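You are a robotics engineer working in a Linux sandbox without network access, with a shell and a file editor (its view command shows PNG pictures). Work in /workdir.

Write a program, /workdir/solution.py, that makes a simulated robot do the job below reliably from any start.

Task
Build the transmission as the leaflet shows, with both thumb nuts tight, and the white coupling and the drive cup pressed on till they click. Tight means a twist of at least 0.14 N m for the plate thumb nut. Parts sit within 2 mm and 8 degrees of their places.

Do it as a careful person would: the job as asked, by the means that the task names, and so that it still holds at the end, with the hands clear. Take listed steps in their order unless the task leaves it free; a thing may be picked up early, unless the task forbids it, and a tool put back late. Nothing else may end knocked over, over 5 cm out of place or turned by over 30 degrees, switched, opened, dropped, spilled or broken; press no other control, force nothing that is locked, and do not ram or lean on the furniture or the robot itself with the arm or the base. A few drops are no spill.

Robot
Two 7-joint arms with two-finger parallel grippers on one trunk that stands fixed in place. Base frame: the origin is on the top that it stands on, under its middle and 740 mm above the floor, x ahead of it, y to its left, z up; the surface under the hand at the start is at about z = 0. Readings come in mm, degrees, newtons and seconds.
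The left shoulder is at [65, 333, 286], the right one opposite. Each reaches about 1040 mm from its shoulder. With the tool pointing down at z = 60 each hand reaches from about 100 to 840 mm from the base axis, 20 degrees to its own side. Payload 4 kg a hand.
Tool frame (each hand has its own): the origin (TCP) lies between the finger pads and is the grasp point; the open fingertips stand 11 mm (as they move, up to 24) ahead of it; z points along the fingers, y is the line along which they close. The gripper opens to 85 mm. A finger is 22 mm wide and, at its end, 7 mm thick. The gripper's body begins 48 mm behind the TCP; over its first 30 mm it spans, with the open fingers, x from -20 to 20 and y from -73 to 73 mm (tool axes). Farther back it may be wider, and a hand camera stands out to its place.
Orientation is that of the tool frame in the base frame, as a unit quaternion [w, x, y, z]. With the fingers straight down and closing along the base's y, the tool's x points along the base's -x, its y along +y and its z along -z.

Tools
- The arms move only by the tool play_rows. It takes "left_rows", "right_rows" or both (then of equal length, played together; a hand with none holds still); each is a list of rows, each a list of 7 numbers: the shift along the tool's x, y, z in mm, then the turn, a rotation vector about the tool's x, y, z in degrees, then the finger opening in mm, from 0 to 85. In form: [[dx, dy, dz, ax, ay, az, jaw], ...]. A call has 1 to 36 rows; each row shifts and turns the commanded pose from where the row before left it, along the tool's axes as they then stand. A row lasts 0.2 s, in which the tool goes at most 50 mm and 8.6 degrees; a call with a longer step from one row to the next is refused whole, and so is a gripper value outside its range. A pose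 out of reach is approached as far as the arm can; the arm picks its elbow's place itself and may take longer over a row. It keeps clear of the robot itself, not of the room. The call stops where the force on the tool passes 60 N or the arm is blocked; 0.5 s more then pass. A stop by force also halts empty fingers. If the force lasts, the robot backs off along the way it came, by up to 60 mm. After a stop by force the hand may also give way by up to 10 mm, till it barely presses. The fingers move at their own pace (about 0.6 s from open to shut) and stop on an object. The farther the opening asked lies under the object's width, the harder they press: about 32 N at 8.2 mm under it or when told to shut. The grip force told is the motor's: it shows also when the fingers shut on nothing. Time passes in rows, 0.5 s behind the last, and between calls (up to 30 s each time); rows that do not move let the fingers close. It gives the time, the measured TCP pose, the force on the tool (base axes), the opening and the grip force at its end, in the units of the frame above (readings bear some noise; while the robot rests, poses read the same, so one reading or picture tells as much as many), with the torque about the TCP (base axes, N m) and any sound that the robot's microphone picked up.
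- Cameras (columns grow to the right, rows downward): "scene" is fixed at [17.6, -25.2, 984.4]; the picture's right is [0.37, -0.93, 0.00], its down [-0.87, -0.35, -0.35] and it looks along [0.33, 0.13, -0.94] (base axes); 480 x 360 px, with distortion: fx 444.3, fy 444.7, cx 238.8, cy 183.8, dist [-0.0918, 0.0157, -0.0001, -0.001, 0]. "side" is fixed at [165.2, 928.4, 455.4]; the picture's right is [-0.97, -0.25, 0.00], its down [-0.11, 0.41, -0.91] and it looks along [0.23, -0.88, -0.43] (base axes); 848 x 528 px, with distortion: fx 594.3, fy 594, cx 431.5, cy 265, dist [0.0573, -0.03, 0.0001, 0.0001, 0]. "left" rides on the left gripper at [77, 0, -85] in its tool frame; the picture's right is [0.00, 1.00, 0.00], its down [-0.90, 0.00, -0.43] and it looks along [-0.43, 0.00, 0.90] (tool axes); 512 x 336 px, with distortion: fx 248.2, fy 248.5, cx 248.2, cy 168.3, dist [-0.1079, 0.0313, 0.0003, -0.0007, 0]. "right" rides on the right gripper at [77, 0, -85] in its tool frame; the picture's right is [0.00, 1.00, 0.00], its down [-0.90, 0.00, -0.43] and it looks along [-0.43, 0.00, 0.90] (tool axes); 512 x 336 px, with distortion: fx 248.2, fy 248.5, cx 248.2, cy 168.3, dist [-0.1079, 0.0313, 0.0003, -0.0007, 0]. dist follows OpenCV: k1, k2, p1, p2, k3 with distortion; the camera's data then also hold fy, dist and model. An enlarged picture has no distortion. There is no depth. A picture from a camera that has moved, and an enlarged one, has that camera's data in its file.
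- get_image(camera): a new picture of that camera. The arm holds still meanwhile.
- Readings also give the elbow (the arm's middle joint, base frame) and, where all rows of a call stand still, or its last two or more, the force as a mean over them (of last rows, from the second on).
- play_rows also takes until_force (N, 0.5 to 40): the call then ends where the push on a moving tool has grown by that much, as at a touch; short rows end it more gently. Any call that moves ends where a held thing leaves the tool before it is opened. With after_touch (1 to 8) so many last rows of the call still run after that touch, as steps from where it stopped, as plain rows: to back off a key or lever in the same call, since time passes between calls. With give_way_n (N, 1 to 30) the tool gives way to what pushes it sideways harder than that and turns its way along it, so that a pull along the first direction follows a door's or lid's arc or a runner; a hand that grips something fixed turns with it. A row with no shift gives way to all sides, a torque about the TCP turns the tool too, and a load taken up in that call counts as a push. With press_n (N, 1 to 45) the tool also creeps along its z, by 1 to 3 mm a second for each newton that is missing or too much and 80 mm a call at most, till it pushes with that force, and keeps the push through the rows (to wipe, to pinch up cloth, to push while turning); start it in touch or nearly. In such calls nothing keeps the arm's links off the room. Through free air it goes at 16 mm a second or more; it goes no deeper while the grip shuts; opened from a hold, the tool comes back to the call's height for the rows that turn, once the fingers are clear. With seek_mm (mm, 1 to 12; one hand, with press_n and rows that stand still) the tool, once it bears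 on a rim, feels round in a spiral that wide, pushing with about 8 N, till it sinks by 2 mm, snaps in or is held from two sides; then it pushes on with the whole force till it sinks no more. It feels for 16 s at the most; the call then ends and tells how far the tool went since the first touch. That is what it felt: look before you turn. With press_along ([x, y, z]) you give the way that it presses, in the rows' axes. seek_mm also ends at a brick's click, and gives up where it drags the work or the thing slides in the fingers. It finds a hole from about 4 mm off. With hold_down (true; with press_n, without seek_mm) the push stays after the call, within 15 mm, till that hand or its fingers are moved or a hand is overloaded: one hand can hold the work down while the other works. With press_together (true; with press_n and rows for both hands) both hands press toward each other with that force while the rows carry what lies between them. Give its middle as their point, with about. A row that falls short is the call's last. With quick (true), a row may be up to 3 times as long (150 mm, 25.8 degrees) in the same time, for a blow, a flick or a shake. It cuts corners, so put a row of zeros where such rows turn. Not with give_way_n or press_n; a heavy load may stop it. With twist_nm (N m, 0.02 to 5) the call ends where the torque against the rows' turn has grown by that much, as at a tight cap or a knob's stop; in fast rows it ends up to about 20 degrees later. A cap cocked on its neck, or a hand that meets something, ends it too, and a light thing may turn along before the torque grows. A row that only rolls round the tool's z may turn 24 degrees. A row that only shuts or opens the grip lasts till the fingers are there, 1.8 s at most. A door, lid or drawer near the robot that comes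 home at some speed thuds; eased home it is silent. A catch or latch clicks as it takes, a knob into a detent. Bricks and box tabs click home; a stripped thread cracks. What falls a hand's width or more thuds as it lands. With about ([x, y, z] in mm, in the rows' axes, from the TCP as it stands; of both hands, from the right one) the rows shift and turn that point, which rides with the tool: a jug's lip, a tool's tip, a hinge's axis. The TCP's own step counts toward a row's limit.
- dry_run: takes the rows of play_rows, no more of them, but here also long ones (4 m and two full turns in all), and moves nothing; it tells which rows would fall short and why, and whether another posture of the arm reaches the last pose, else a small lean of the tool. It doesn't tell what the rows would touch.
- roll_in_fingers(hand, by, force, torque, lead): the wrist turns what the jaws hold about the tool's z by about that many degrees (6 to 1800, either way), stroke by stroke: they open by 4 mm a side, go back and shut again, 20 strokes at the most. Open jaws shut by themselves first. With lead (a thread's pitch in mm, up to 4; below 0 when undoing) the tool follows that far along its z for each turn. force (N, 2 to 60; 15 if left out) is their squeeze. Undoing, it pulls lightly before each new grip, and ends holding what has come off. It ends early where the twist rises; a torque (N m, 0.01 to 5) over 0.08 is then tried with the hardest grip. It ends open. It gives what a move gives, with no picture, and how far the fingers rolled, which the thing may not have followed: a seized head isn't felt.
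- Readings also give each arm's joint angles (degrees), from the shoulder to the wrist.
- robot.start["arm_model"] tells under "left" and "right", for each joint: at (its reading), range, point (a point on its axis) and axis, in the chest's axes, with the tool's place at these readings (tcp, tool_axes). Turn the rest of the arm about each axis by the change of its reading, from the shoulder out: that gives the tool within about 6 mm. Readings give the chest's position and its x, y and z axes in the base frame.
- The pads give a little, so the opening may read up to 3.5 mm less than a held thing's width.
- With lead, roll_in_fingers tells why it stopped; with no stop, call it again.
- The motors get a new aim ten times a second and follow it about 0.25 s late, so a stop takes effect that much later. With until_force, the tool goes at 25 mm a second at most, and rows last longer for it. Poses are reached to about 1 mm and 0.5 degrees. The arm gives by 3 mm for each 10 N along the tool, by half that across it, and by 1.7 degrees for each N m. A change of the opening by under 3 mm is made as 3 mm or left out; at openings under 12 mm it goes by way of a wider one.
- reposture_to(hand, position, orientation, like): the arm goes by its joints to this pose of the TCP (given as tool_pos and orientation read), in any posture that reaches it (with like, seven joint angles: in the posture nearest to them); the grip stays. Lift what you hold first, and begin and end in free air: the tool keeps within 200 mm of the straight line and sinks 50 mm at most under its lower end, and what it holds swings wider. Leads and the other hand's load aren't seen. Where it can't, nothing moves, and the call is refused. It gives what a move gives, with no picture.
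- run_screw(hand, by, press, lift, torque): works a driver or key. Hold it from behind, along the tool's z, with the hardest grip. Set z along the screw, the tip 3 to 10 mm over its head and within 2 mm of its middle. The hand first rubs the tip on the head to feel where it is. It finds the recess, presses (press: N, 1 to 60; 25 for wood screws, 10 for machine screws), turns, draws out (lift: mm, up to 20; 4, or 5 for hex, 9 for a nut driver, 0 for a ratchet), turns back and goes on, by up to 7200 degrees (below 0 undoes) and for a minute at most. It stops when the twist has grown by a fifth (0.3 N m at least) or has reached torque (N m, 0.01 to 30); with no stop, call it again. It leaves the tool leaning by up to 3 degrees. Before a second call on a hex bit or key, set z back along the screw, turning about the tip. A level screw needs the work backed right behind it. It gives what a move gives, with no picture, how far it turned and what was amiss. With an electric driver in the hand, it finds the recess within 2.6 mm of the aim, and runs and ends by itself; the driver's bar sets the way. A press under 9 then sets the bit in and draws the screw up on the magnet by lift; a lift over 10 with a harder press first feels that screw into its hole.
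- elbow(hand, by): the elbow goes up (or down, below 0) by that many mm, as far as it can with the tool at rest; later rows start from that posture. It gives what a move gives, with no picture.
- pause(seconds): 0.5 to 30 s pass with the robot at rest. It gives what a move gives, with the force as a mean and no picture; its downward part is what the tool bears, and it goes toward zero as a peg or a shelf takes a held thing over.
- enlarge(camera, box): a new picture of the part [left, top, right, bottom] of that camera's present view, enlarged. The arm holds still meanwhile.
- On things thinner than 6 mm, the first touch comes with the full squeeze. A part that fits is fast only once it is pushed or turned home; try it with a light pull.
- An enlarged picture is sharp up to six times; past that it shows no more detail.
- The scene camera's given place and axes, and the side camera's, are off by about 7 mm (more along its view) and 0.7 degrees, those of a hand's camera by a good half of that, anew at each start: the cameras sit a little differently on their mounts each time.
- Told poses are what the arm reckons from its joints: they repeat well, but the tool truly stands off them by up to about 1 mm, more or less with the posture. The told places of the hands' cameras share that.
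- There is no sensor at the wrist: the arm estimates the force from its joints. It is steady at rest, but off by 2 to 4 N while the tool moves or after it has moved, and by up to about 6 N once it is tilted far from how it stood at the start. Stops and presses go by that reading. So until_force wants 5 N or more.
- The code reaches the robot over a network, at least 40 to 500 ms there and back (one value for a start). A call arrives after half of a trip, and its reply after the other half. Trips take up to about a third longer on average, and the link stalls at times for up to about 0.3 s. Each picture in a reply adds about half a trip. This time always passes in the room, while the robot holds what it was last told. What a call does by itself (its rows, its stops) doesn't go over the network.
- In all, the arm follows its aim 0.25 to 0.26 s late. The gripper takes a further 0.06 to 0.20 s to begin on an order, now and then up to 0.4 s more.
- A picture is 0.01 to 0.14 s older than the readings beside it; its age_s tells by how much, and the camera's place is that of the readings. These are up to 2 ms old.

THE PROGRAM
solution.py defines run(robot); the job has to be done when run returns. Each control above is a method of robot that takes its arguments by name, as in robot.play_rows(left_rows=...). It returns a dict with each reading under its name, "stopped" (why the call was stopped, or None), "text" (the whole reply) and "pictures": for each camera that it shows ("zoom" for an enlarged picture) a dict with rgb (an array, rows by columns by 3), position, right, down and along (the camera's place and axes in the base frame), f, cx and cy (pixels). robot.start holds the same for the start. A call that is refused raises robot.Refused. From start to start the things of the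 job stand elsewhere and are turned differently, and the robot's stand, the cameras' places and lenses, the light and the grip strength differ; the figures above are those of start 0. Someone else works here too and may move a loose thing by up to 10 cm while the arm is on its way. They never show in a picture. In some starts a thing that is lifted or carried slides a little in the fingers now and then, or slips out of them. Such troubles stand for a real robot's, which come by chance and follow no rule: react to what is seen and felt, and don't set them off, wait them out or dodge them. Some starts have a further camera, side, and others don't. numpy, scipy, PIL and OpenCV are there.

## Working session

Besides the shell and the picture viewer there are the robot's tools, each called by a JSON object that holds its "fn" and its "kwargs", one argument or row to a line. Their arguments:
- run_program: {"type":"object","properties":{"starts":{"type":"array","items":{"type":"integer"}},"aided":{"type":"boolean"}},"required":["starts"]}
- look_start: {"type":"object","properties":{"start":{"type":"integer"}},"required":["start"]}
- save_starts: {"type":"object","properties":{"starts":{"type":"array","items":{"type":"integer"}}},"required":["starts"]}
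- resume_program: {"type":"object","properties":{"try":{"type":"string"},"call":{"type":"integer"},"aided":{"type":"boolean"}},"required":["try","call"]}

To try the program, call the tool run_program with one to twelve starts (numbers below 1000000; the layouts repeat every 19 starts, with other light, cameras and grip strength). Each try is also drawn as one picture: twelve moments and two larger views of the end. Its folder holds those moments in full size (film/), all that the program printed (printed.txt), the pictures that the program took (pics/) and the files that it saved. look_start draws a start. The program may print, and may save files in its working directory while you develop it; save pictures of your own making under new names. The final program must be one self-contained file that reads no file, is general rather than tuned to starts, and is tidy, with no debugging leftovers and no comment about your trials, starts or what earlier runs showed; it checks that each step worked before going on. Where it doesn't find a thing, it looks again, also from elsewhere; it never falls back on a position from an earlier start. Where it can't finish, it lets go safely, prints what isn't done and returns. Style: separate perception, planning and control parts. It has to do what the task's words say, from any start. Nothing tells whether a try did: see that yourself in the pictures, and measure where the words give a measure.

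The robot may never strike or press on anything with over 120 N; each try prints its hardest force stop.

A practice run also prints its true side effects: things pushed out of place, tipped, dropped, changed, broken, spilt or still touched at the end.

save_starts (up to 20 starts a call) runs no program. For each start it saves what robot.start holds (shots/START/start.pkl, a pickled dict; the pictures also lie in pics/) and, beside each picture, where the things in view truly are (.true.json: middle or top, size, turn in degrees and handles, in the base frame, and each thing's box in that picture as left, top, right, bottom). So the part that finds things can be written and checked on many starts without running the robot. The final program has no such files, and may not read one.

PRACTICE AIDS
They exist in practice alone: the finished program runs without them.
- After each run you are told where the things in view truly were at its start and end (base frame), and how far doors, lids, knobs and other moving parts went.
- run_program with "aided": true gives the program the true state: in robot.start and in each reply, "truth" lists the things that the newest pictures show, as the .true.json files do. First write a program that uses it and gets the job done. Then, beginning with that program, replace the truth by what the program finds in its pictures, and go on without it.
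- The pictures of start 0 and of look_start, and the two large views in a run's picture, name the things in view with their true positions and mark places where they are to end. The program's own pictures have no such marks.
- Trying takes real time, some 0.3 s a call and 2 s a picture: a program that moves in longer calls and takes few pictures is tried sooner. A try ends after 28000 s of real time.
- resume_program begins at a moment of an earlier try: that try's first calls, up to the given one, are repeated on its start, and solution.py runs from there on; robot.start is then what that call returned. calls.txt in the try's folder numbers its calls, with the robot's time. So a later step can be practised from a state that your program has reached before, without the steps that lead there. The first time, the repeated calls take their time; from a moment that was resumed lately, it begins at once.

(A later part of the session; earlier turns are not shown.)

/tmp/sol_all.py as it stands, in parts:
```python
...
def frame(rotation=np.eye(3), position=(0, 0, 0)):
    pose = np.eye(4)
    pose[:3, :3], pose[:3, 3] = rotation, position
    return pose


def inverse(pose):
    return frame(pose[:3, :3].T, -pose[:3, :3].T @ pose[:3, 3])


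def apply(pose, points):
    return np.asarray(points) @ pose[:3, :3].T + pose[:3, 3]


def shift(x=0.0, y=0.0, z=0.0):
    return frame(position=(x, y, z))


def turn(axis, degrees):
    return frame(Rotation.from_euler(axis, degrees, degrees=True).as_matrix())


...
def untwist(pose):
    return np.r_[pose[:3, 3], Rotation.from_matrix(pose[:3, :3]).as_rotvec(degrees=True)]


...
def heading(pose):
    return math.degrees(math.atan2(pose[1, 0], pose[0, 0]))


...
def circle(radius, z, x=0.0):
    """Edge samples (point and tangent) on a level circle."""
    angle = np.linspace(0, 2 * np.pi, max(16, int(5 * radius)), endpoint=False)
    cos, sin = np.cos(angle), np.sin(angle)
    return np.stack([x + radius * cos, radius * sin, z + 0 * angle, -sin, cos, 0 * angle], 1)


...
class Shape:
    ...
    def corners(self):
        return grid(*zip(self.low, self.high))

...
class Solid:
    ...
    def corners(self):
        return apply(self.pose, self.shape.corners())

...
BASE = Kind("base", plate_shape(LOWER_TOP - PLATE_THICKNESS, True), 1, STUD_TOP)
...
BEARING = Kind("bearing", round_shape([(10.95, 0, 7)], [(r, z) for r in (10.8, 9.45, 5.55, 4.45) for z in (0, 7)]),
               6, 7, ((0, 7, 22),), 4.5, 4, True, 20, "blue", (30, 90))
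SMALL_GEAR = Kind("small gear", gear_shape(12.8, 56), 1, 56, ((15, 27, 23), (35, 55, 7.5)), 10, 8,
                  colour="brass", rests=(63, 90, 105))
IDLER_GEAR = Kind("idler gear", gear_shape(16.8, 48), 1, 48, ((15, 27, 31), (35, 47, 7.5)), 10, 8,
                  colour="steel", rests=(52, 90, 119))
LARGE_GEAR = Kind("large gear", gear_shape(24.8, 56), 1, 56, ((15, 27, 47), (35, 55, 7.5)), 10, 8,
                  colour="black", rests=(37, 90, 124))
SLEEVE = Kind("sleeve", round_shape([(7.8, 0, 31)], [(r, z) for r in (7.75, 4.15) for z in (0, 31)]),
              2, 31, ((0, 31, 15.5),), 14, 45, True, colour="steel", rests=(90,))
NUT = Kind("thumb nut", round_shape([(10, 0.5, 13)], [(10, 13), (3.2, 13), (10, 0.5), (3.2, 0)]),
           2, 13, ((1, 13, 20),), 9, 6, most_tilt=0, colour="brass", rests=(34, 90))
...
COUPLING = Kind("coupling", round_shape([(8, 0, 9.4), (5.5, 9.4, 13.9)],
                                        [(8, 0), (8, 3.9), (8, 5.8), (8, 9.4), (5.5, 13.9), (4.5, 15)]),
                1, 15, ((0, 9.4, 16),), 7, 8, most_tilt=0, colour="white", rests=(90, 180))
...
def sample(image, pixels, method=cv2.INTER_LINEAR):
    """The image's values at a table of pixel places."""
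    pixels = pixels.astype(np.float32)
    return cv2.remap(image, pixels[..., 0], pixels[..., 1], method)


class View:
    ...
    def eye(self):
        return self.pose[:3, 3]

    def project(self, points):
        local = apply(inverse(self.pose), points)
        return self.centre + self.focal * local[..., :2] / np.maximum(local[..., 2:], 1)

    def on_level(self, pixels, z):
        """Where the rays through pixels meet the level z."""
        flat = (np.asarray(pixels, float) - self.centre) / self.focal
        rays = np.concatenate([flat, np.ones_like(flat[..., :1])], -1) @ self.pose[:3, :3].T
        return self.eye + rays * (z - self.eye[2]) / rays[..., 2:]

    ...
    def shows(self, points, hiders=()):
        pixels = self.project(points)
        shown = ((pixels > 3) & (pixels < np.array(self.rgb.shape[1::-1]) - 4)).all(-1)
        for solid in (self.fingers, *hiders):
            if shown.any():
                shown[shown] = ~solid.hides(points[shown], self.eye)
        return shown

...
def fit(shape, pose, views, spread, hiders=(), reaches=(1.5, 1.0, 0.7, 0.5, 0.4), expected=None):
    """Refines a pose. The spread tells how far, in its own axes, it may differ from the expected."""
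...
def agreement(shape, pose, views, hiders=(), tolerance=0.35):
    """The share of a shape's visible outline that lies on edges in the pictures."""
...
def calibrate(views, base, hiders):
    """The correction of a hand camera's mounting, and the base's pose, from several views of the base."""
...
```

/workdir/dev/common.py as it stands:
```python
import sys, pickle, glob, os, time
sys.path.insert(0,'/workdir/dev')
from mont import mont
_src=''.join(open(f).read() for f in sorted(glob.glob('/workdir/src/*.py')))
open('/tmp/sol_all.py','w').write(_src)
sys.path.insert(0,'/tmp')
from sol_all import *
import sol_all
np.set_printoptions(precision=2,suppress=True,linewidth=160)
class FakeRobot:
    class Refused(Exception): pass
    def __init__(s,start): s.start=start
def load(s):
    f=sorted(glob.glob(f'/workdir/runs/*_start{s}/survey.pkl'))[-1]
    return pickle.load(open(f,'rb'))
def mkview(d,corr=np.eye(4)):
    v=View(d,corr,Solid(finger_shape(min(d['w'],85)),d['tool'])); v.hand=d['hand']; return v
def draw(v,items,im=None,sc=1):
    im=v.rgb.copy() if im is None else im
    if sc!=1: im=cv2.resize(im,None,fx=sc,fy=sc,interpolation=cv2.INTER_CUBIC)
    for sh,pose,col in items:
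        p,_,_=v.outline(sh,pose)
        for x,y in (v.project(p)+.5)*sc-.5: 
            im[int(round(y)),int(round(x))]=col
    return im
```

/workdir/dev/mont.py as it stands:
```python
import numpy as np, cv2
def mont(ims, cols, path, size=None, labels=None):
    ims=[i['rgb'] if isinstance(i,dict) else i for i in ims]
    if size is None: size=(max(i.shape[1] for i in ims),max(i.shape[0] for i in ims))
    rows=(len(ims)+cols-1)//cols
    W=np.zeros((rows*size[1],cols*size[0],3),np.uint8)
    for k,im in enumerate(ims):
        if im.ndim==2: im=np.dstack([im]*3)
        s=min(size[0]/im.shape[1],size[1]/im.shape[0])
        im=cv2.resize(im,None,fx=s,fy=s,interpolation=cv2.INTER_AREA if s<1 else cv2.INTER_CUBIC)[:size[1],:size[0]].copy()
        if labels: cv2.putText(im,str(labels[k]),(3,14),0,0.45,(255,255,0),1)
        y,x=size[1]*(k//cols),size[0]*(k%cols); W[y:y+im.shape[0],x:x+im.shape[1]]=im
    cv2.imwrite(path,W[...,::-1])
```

View /tmp/a.png

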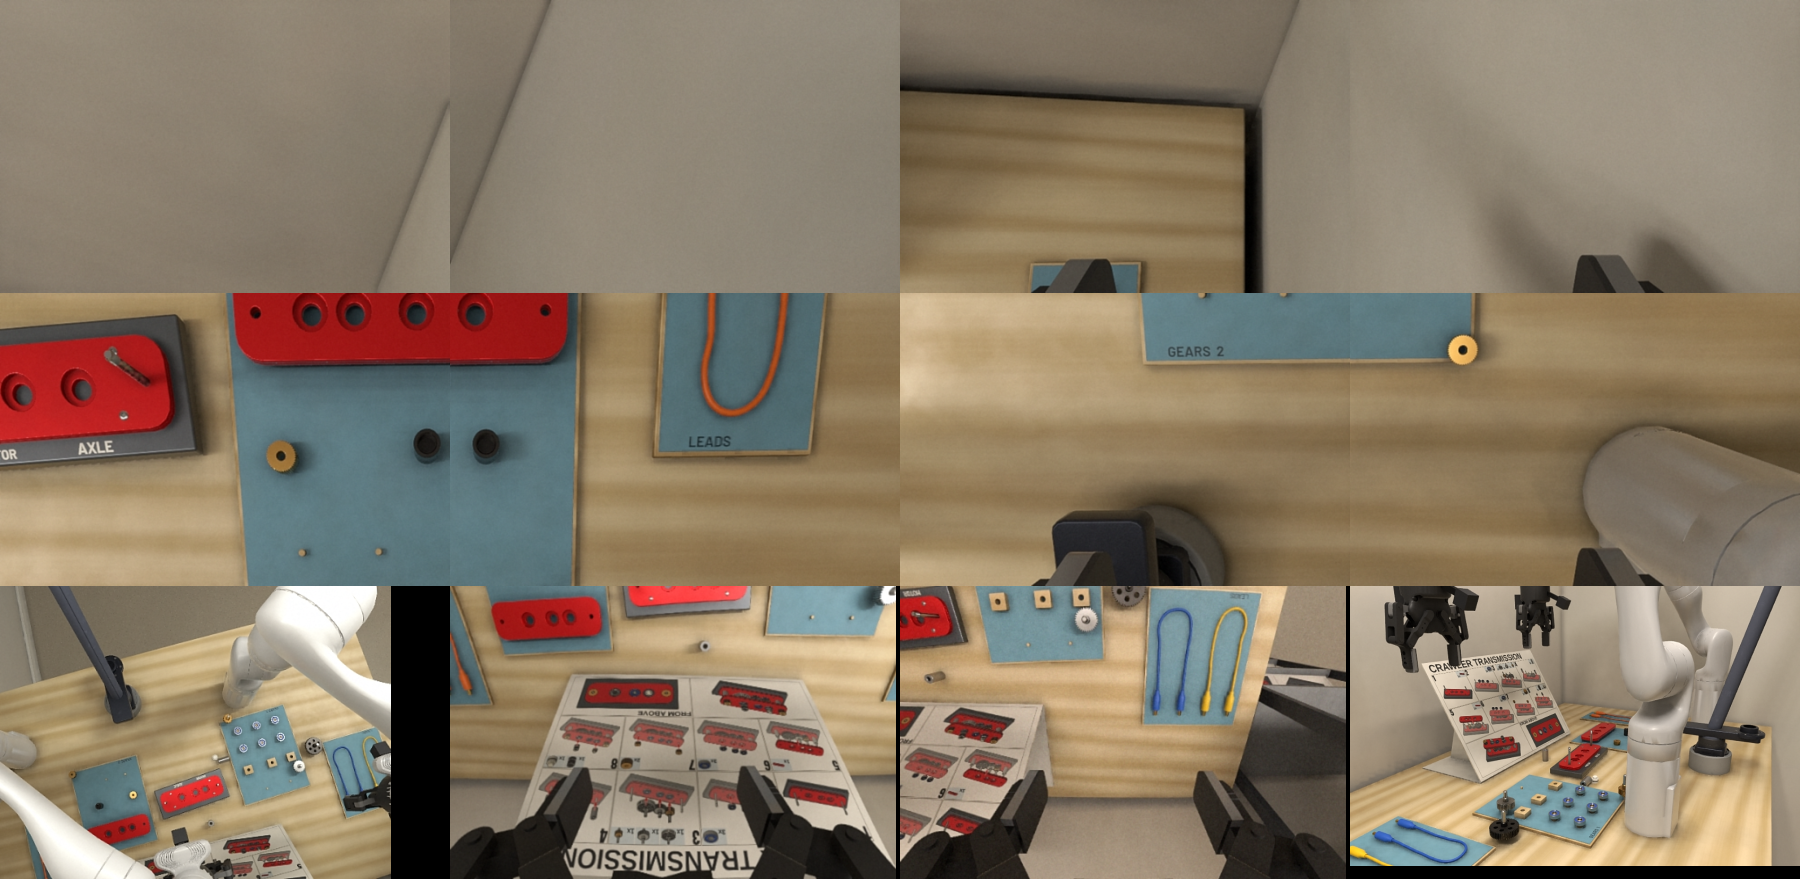

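```bash
cd /workdir/dev; cat >> common.py <<'EOF'
STARTS=[0,1,21,22,23,5,25,26,27,28,29,11,31,32,33,34,35,36,37]
def truth(o,name): return [t for t in o['truth'] if t['name']==name]
EOF
python3 -c "
from common import *
ims=[]
X,Y=np.meshgrid(np.arange(660,-40,-3.),np.arange(750,-750,-3.),indexing='ij'); P=np.stack([X,Y,0*X],-1)
for s in [22,0,32,21,5,26,33,28]:
    o=load(s); M=np.zeros(X.shape+(3,),np.uint8); best=np.full(X.shape,9e9)
    for d in o['survey']:
        v=mkview(d); ok=v.shows(P.reshape(-1,3)).reshape(X.shape); dist=np.linalg.norm(P-v.eye,axis=-1)
        m=ok&(dist<best); M[m]=sample(v.rgb,v.project(P))[m]; best[m]=dist[m]
    for y in range(-700,701,100): M[::4,int((750-y)/3)]=(255,0,0) if y%500==0 else (255,255,255)
    ims.append(M)
mont(ims,3,'/tmp/a.png',None,[22,0,32,21,5,26,33,28])
v=mkview(load(22)['survey'][18]); print(v.on_level([[391,124],[392,320],[0,103]],0))
"
```

```text
[[ 672.55 -475.76    0.  ]
 [ 468.57 -478.72    0.  ]
 [ 670.29 -114.48    0.  ]]
```

View /tmp/a.png

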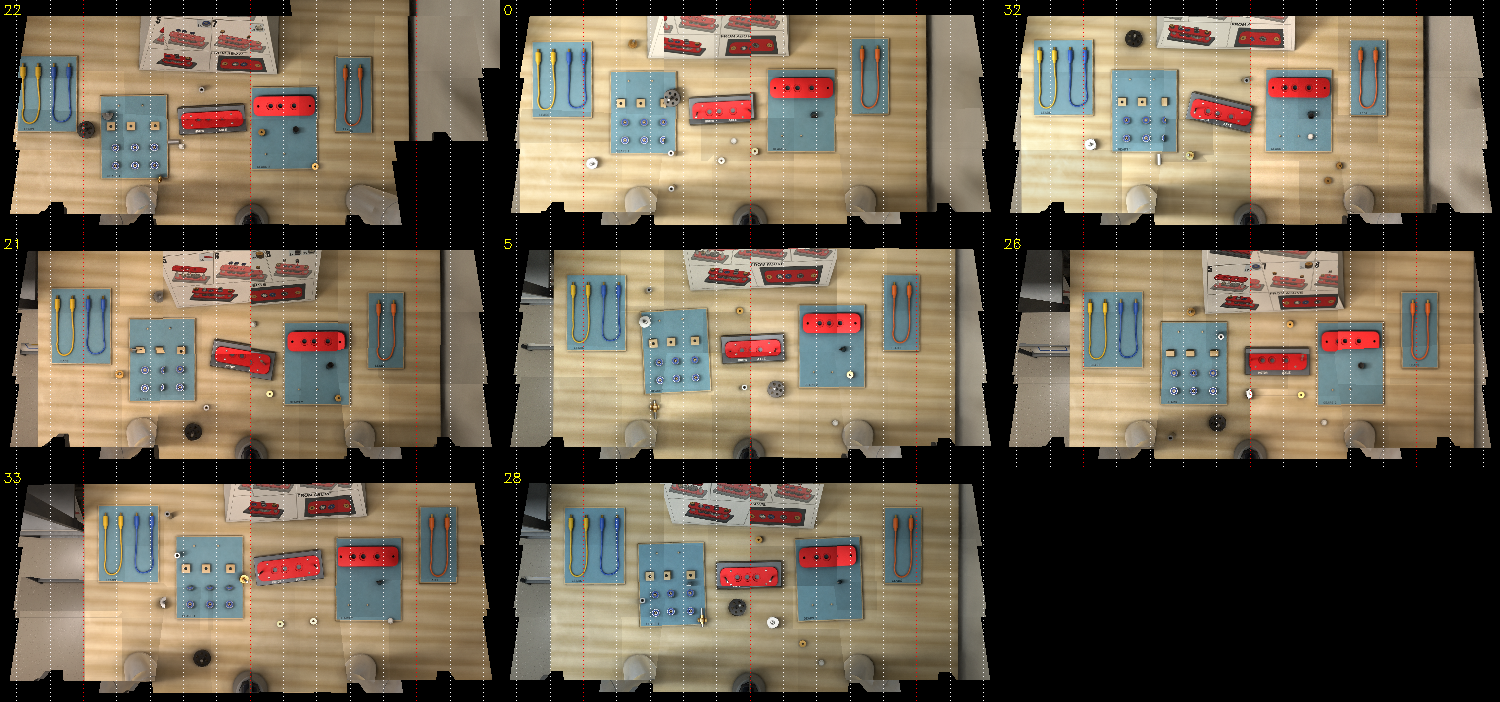

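```bash
cd /workdir/dev; cat > /tmp/t2.py <<'EOF'
from common import *
C={}
for s in STARTS:
    o=load(s); b=truth(o,'transmission base')[0]
    base=shift(b['centre'][0]+4,b['centre'][1]-4)@turn('z',b['yaw']+1)
    for h in ('left','right'):
        V=[mkview(d) for d in o['cal'][h]]
        t=time.time(); c,B=calibrate(V,base,[]); t=time.time()-t
        res=[]
        for v in V:
            f=fit(BASE.shape,B,[v],(5,5,.01,.01,.01,2)); res.append(np.linalg.norm((f-B)[:2,3]))
        C[s,h]=c
        print(s,h,len(V),untwist(c),(B[:2,3]-b['centre'][:2]).round(1),round(heading(B)-b['yaw'],1),np.round(res,1),round(agreement(BASE.shape,B,V),2),round(t,1))
pickle.dump(C,open('/tmp/corr.pkl','wb'))
EOF
python3 /tmp/t2.py
```

```text
Traceback (most recent call last):
  File "/tmp/t2.py", line 1, in <module>
    from common import *
ModuleNotFoundError: No module named 'common'
```

```bash
cd /workdir/dev; cp /tmp/t2.py cal_test.py; python3 cal_test.py
```

```text
0 left 6 [ 1.08 -2.5  -6.03  0.05  0.26  0.53] [-0.5 -0.8] -0.5 [0.2 0.2 0.1 0.  0.1 0. ] 0.76 0.7
0 right 6 [ 0.58  1.27  6.39  0.35 -0.15  0.3 ] [ 1.2 -0.1] -0.5 [0.2 0.1 0.  0.1 0.1 0.1] 0.79 0.6
1 left 6 [ 0.13 -2.66  3.17 -0.46 -0.34 -0.03] [ 0.5 -2.3] 0.4 [0.2 0.2 0.  0.1 0.1 0.1] 0.79 0.6
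1 right 6 [ 0.49 -1.77  4.97 -0.55 -0.12 -0.06] [ 0.9 -0.9] 0.4 [0.  0.1 0.1 0.1 0.1 0.1] 0.79 0.6
21 left 6 [-3.68  5.94 -0.88 -0.15 -0.08 -0.45] [-1.4  0.7] -0.2 [0.3 0.2 0.1 0.2 0.1 0. ] 0.78 0.6
21 right 6 [ 3.71 -3.09 -6.72 -0.02 -0.11 -0.07] [-1.6 -1.8] 0.0 [0.2 0.2 0.1 0.1 0.1 0.1] 0.78 0.6
22 left 6 [-1.85 -0.91 -2.   -0.18 -0.25 -0.25] [-1.  -0.8] -0.6 [0.1 0.1 0.1 0.2 0.2 0.1] 0.8 0.6
22 right 6 [ 2.19  1.67 -4.24  0.05 -0.28  0.45] [-0.7 -1. ] -0.4 [0.1 0.1 0.1 0.1 0.1 0.1] 0.8 0.6
23 left 6 [-0.66 -0.35  3.32 -0.51  0.05  0.03] [-0.1  1.3] -0.3 [0.1 0.  0.  0.1 0.1 0. ] 0.8 0.6
23 right 6 [-0.03  1.87  2.97  0.   -0.09 -0.25] [-2.   1.3] -0.1 [0.2 0.1 0.  0.  0.2 0.1] 0.78 0.6
5 left 6 [ 1.73 -0.2  -6.7   0.1   0.01 -0.21] [ 0.2 -1.1] -0.1 [0.1 0.2 0.  0.1 0.1 0. ] 0.8 0.6
5 right 6 [ 2.59 -1.99 -5.43  0.17  0.71 -0.23] [ 1.5 -0.6] 0.1 [0.1 0.1 0.1 0.1 0.2 0. ] 0.8 0.6
25 left 6 [-1.07  2.32 -4.42 -0.19  0.02  0.32] [-1.1 -0.9] -0.0 [0.1 0.2 0.  0.4 0.3 0.2] 0.78 0.7
25 right 6 [ 0.53  0.88 -1.99  0.09  0.35 -0.11] [ 2.5 -0.4] 0.0 [0.3 0.2 0.2 0.2 0.3 0. ] 0.76 0.6
26 left 6 [-1.44  0.09 -2.9   0.42  0.03  0.13] [-0.1  1.2] -0.0 [0.2 0.2 0.2 0.2 0.  0.1] 0.8 0.6
26 right 6 [-0.41 -2.63 -4.94  0.01  0.29 -0.13] [-1.4  0.4] 0.2 [0.1 0.1 0.  0.1 0.1 0.1] 0.75 0.6
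27 left 6 [-0.73  3.39 -4.02  0.17  0.02  0.02] [-0.2  0.2] 0.1 [0.2 0.1 0.1 0.1 0.1 0.1] 0.8 0.6
27 right 6 [-2.53  0.74  8.63 -0.65  0.05 -0.32] [-0.3 -0.4] 0.1 [0.  0.1 0.1 0.1 0.1 0. ] 0.77 0.6
28 left 6 [ 4.28  0.83  0.95  0.44  0.28 -0.15] [ 0.4 -1. ] 0.2 [0.2 0.2 0.1 0.  0.1 0.1] 0.8 0.6
28 right 6 [ 3.   -3.33  3.98 -0.07 -0.07 -0.01] [0.2 0.5] 0.1 [0.1 0.2 0.1 0.1 0.1 0.1] 0.8 0.6
29 left 6 [ 2.36  1.31  0.42 -0.22 -0.01 -0.07] [ 0.2 -0.3] 0.1 [0.1 0.3 0.2 0.1 0.1 0.1] 0.78 0.6
29 right 6 [-0.83  1.86 -3.04 -0.02  0.3   0.03] [1.4 1. ] -0.2 [0.2 0.1 0.1 0.2 0.2 0.1] 0.79 0.6
11 left 6 [0.82 5.61 6.98 0.26 0.   0.13] [ 0.7 -1.5] -0.1 [0.1 0.1 0.  0.1 0.3 0.1] 0.76 0.6
11 right 6 [ 2.04 -0.24 -2.57 -0.21 -0.1   0.08] [ 0.4 -0.4] 0.1 [0.2 0.  0.1 0.1 0.  0.1] 0.78 0.6
31 left 6 [-3.46  2.23  8.    0.24  0.21 -0.07] [0.7 1.1] 0.2 [0.1 0.3 0.  0.1 0.  0.1] 0.81 0.6
31 right 6 [-1.67  0.22  3.86  0.    0.15  0.23] [-0.7  1. ] 0.4 [0.1 0.1 0.1 0.1 0.2 0. ] 0.76 0.6
32 left 6 [ 2.57  2.67 -1.53 -0.06 -0.58  0.16] [-2.3  0.7] 0.4 [0.1 0.2 0.4 0.1 0.1 0.1] 0.78 0.6
32 right 6 [ 4.97  2.02 -3.58  0.14  0.07  0.02] [-0.3 -0.8] 0.5 [0.2 0.1 0.1 0.1 0.1 0. ] 0.78 0.6
33 left 6 [ 3.23  2.64  2.71 -0.37  0.16  0.19] [-1.3 -0.6] -0.6 [0.1 0.2 0.  0.1 0.1 0. ] 0.81 0.7
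33 right 6 [ 1.21 -0.34  2.68  0.12 -0.26  0.07] [-0.1 -1.1] -0.4 [0.3 0.1 0.  0.2 0.2 0.2] 0.78 0.6
34 left 6 [ 1.44 -0.13 -1.29 -0.1   0.03 -0.46] [ 0.8 -1.4] -0.1 [0.1 0.2 0.1 0.1 0.3 0.1] 0.78 0.7
34 right 6 [ 1.13 -1.89 -3.47 -0.02  0.26  0.07] [ 1.8 -0.5] -0.3 [0.1 0.1 0.1 0.1 0.1 0.1] 0.79 0.6
35 left 6 [ 5.26  1.48  3.22  0.09  0.19 -0.1 ] [ 0.8 -1.3] 0.1 [0.  0.1 0.1 0.2 0.  0.1] 0.77 0.6
35 right 6 [ 3.51  0.79  0.55 -0.05 -0.28 -0.16] [ 0.5 -0.3] 0.1 [0.1 0.  0.1 0.1 0.1 0.1] 0.75 0.7
36 left 6 [ 4.64  2.07  4.84 -0.05  0.27  0.07] [-0.8  0.1] 0.1 [0.1 0.2 0.1 0.1 0.  0. ] 0.8 0.6
36 right 6 [ 0.07 -1.53 -2.4   0.2   0.12  0.55] [-1.9 -0.7] 0.1 [0.2 0.1 0.  0.1 0.1 0.1] 0.81 0.6
37 left 6 [ 2.67  2.79 -1.72 -0.26 -0.15  0.44] [ 0.7 -1.3] -0.6 [0.1 0.1 0.1 0.2 0.1 0.1] 0.79 0.6
37 right 6 [ 4.11  0.19  2.52  0.39 -0.26 -0.35] [1.  0.7] -0.2 [0.  0.1 0.1 0.1 0.1 0. ] 0.81 0.7
```

```bash
cd /workdir/dev; cat >> common.py <<'EOF'
NAMES={'sealed bearing':BEARING,'small gear':SMALL_GEAR,'idler gear':IDLER_GEAR,'large gear':LARGE_GEAR,'pillar sleeve':SLEEVE,'plate thumb nut':NUT,'motor coupling':COUPLING}
def survey_views(s,o=None,cal=True):
    o=o or load(s); C=pickle.load(open('/tmp/corr.pkl','rb'))
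    return [mkview(d,C[s,d['hand']] if cal else np.eye(4)) for d in o['survey'] if d['tool'][2,3]<400]
EOF
cat > col.py <<'EOF'
from common import *
import collections
D=collections.defaultdict(list); crops=collections.defaultdict(list)
for s in STARTS:
    o=load(s); V=survey_views(s,o)
    for h in ('left','right'):
        W=[v for v in V if v.hand==h]
        px=np.concatenate([v.rgb[::4,::4].reshape(-1,3) for v in W]).astype(float)+4
        ab=np.log(px[:,[0,2]]/px[:,[1]])
        m=(ab[:,1]<-0.17)&(ab[:,0]<0.35)&(ab[:,0]>0); wood=np.median(ab[m],0); 
        t=(ab[:,0]<-0.15)&(ab[:,1]<0.3)
        print(s,h,wood,np.percentile(ab[m]-wood,[2,98],axis=0).T.ravel(),'teal',np.median(ab[t],0)-wood, np.median(px[m,1]),np.median(px[t,1]))
        for t in o['truth']:
            k=NAMES.get(t['name'])
            if k is None or t['tilt']>5: continue
            pose=shift(*t['centre'][:2],t['foot_top_z'][0])
            r,z={BEARING:(7.5,7),SMALL_GEAR:(8.5,27),IDLER_GEAR:(11,27),LARGE_GEAR:(20,27),SLEEVE:(6,31),NUT:(6.5,13),COUPLING:(3,15)}[k]
            for v in W:
                if not v.shows(apply(pose,k.shape.corners())).all(): continue
                p=fit(k.shape,pose,[v],(2,2,.1,.1,.1,.1))
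                c=sample(v.rgb,v.project(apply(p,circle(r,z)[:,:3]))[None])[0].astype(float)+4
                c=np.median(c,0); D[k.name].append([*(np.log(c[[0,2]]/c[1])-wood),c[1],agreement(k.shape,p,[v])])
for k,d in D.items():
    print(k,len(d)); print(np.percentile(d,[0,3,50,97,100],axis=0).T)
EOF
python3 col.py | awk 'NR%3==1 || NR>38'
```

```text
0 left [ 0.12 -0.26] [-0.05  0.05 -0.12  0.07] teal [-0.37  0.31] 198.0 173.0
1 right [ 0.14 -0.29] [-0.04  0.06 -0.1   0.1 ] teal [-0.4   0.35] 133.0 119.0
22 left [ 0.18 -0.3 ] [-0.04  0.07 -0.12  0.1 ] teal [-0.39  0.34] 146.0 135.0
23 right [ 0.17 -0.35] [-0.08  0.06 -0.12  0.17] teal [-0.39  0.34] 112.0 105.0
25 left [ 0.09 -0.28] [-0.03  0.05 -0.09  0.08] teal [-0.4   0.34] 148.0 128.0
26 right [ 0.19 -0.32] [-0.06  0.05 -0.08  0.13] teal [-0.4   0.35] 144.0 135.0
28 left [ 0.06 -0.22] [-0.03  0.06 -0.14  0.05] teal [-0.41  0.34] 158.0 139.0
29 right [ 0.1  -0.24] [-0.03  0.05 -0.09  0.06] teal [-0.4   0.34] 171.0 157.0
31 left [ 0.15 -0.31] [-0.06  0.06 -0.13  0.13] teal [-0.39  0.33] 167.0 155.0
32 right [ 0.15 -0.29] [-0.07  0.06 -0.1   0.1 ] teal [-0.39  0.34] 162.0 144.0
34 left [ 0.06 -0.23] [-0.04  0.05 -0.11  0.05] teal [-0.38  0.32] 186.0 159.0
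35 right [ 0.17 -0.28] [-0.04  0.06 -0.1   0.08] teal [-0.41  0.35] 119.0 107.0
37 left [ 0.14 -0.29] [-0.04  0.07 -0.13  0.09] teal [-0.4   0.34] 147.0 135.0
bearing 292
[[ -0.56  -0.52  -0.42  -0.25  -0.14]
 [  0.43   0.63   0.8    0.89   0.93]
 [ 76.    81.73  99.   130.81 149.  ]
 [  0.33   0.48   0.71   0.82   0.88]]
small gear 31
[[ -0.1   -0.1    0.13   0.19   0.2 ]
 [ -0.49  -0.45  -0.31   0.07   0.23]
 [ 76.    76.   151.   236.2  238.  ]
 [  0.23   0.28   0.51   0.58   0.58]]
idler gear 21
[[ -0.16  -0.16  -0.1   -0.06  -0.06]
 [  0.16   0.17   0.22   0.33   0.33]
 [ 77.    82.4  155.   258.4  259.  ]
 [  0.24   0.24   0.44   0.53   0.56]]
large gear 26
[[ -0.11  -0.1   -0.07  -0.03  -0.03]
 [  0.13   0.15   0.19   0.23   0.23]
 [ 31.    33.25  72.   161.   212.  ]
 [  0.26   0.27   0.51   0.58   0.59]]
sleeve 79
[[ -0.19  -0.18  -0.1   -0.07  -0.  ]
 [  0.     0.18   0.24   0.31   0.33]
 [ 68.5  101.81 196.   259.   259.  ]
 [  0.16   0.21   0.64   0.75   0.77]]
thumb nut 81
[[ -0.19  -0.18   0.12   0.2    0.22]
 [ -0.48  -0.45  -0.34   0.3    0.32]
 [ 70.    83.2  180.   259.   259.  ]
 [  0.17   0.22   0.64   0.72   0.73]]
coupling 43
[[ -0.11  -0.11  -0.1   -0.09  -0.08]
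 [  0.2    0.2    0.22   0.23   0.25]
 [146.   157.13 211.5  246.87 249.  ]
 [  0.29   0.31   0.6    0.71   0.76]]
```

```bash
cd /workdir/dev; cat > leaf.py <<'EOF'
from common import *
def proj(p,P):
    T=frame(np.stack([p['right'],p['down'],p['along']],1),p['position']); L=apply(inverse(T),P)
    K=np.array([[p['f'],0,p['cx']],[0,p.get('fy',p['f']),p['cy']],[0,0,1]])
    return cv2.projectPoints(L,np.zeros(3),np.zeros(3),K,np.array(p['dist'],float))[0][:,0]
ims=[]
def seg(im,p,A,B,col):
    q=proj(p,np.linspace(A,B,12)); cv2.polylines(im,[q.astype(np.int32)],False,col,1)
for s,x0,y0,y1 in ((0,533,-115,305),(22,483,-65,355),(33,533,-315,105)):
    st=load(s)['start']
    for c in ('side','scene'):
        p=st['pictures'][c]; im=p['rgb'].copy(); a=np.radians(25); L=300
        up=np.array([np.sin(a),0,np.cos(a)])*L
        A,B=np.array([x0,y0,0.]),np.array([x0,y1,0.])
        for u,w in ((A,B),(A,A+up),(B,B+up),(A+up,B+up)): seg(im,p,u,w,(0,255,0))
        seg(im,p,(0,0,105),(-260,0,800),(255,255,0))
        ims.append(im)
mont([ims[i] for i in (0,2,4,1,3,5)],3,'/tmp/a.png',(640,420))
EOF
python3 leaf.py
```

```text
(no output)
```

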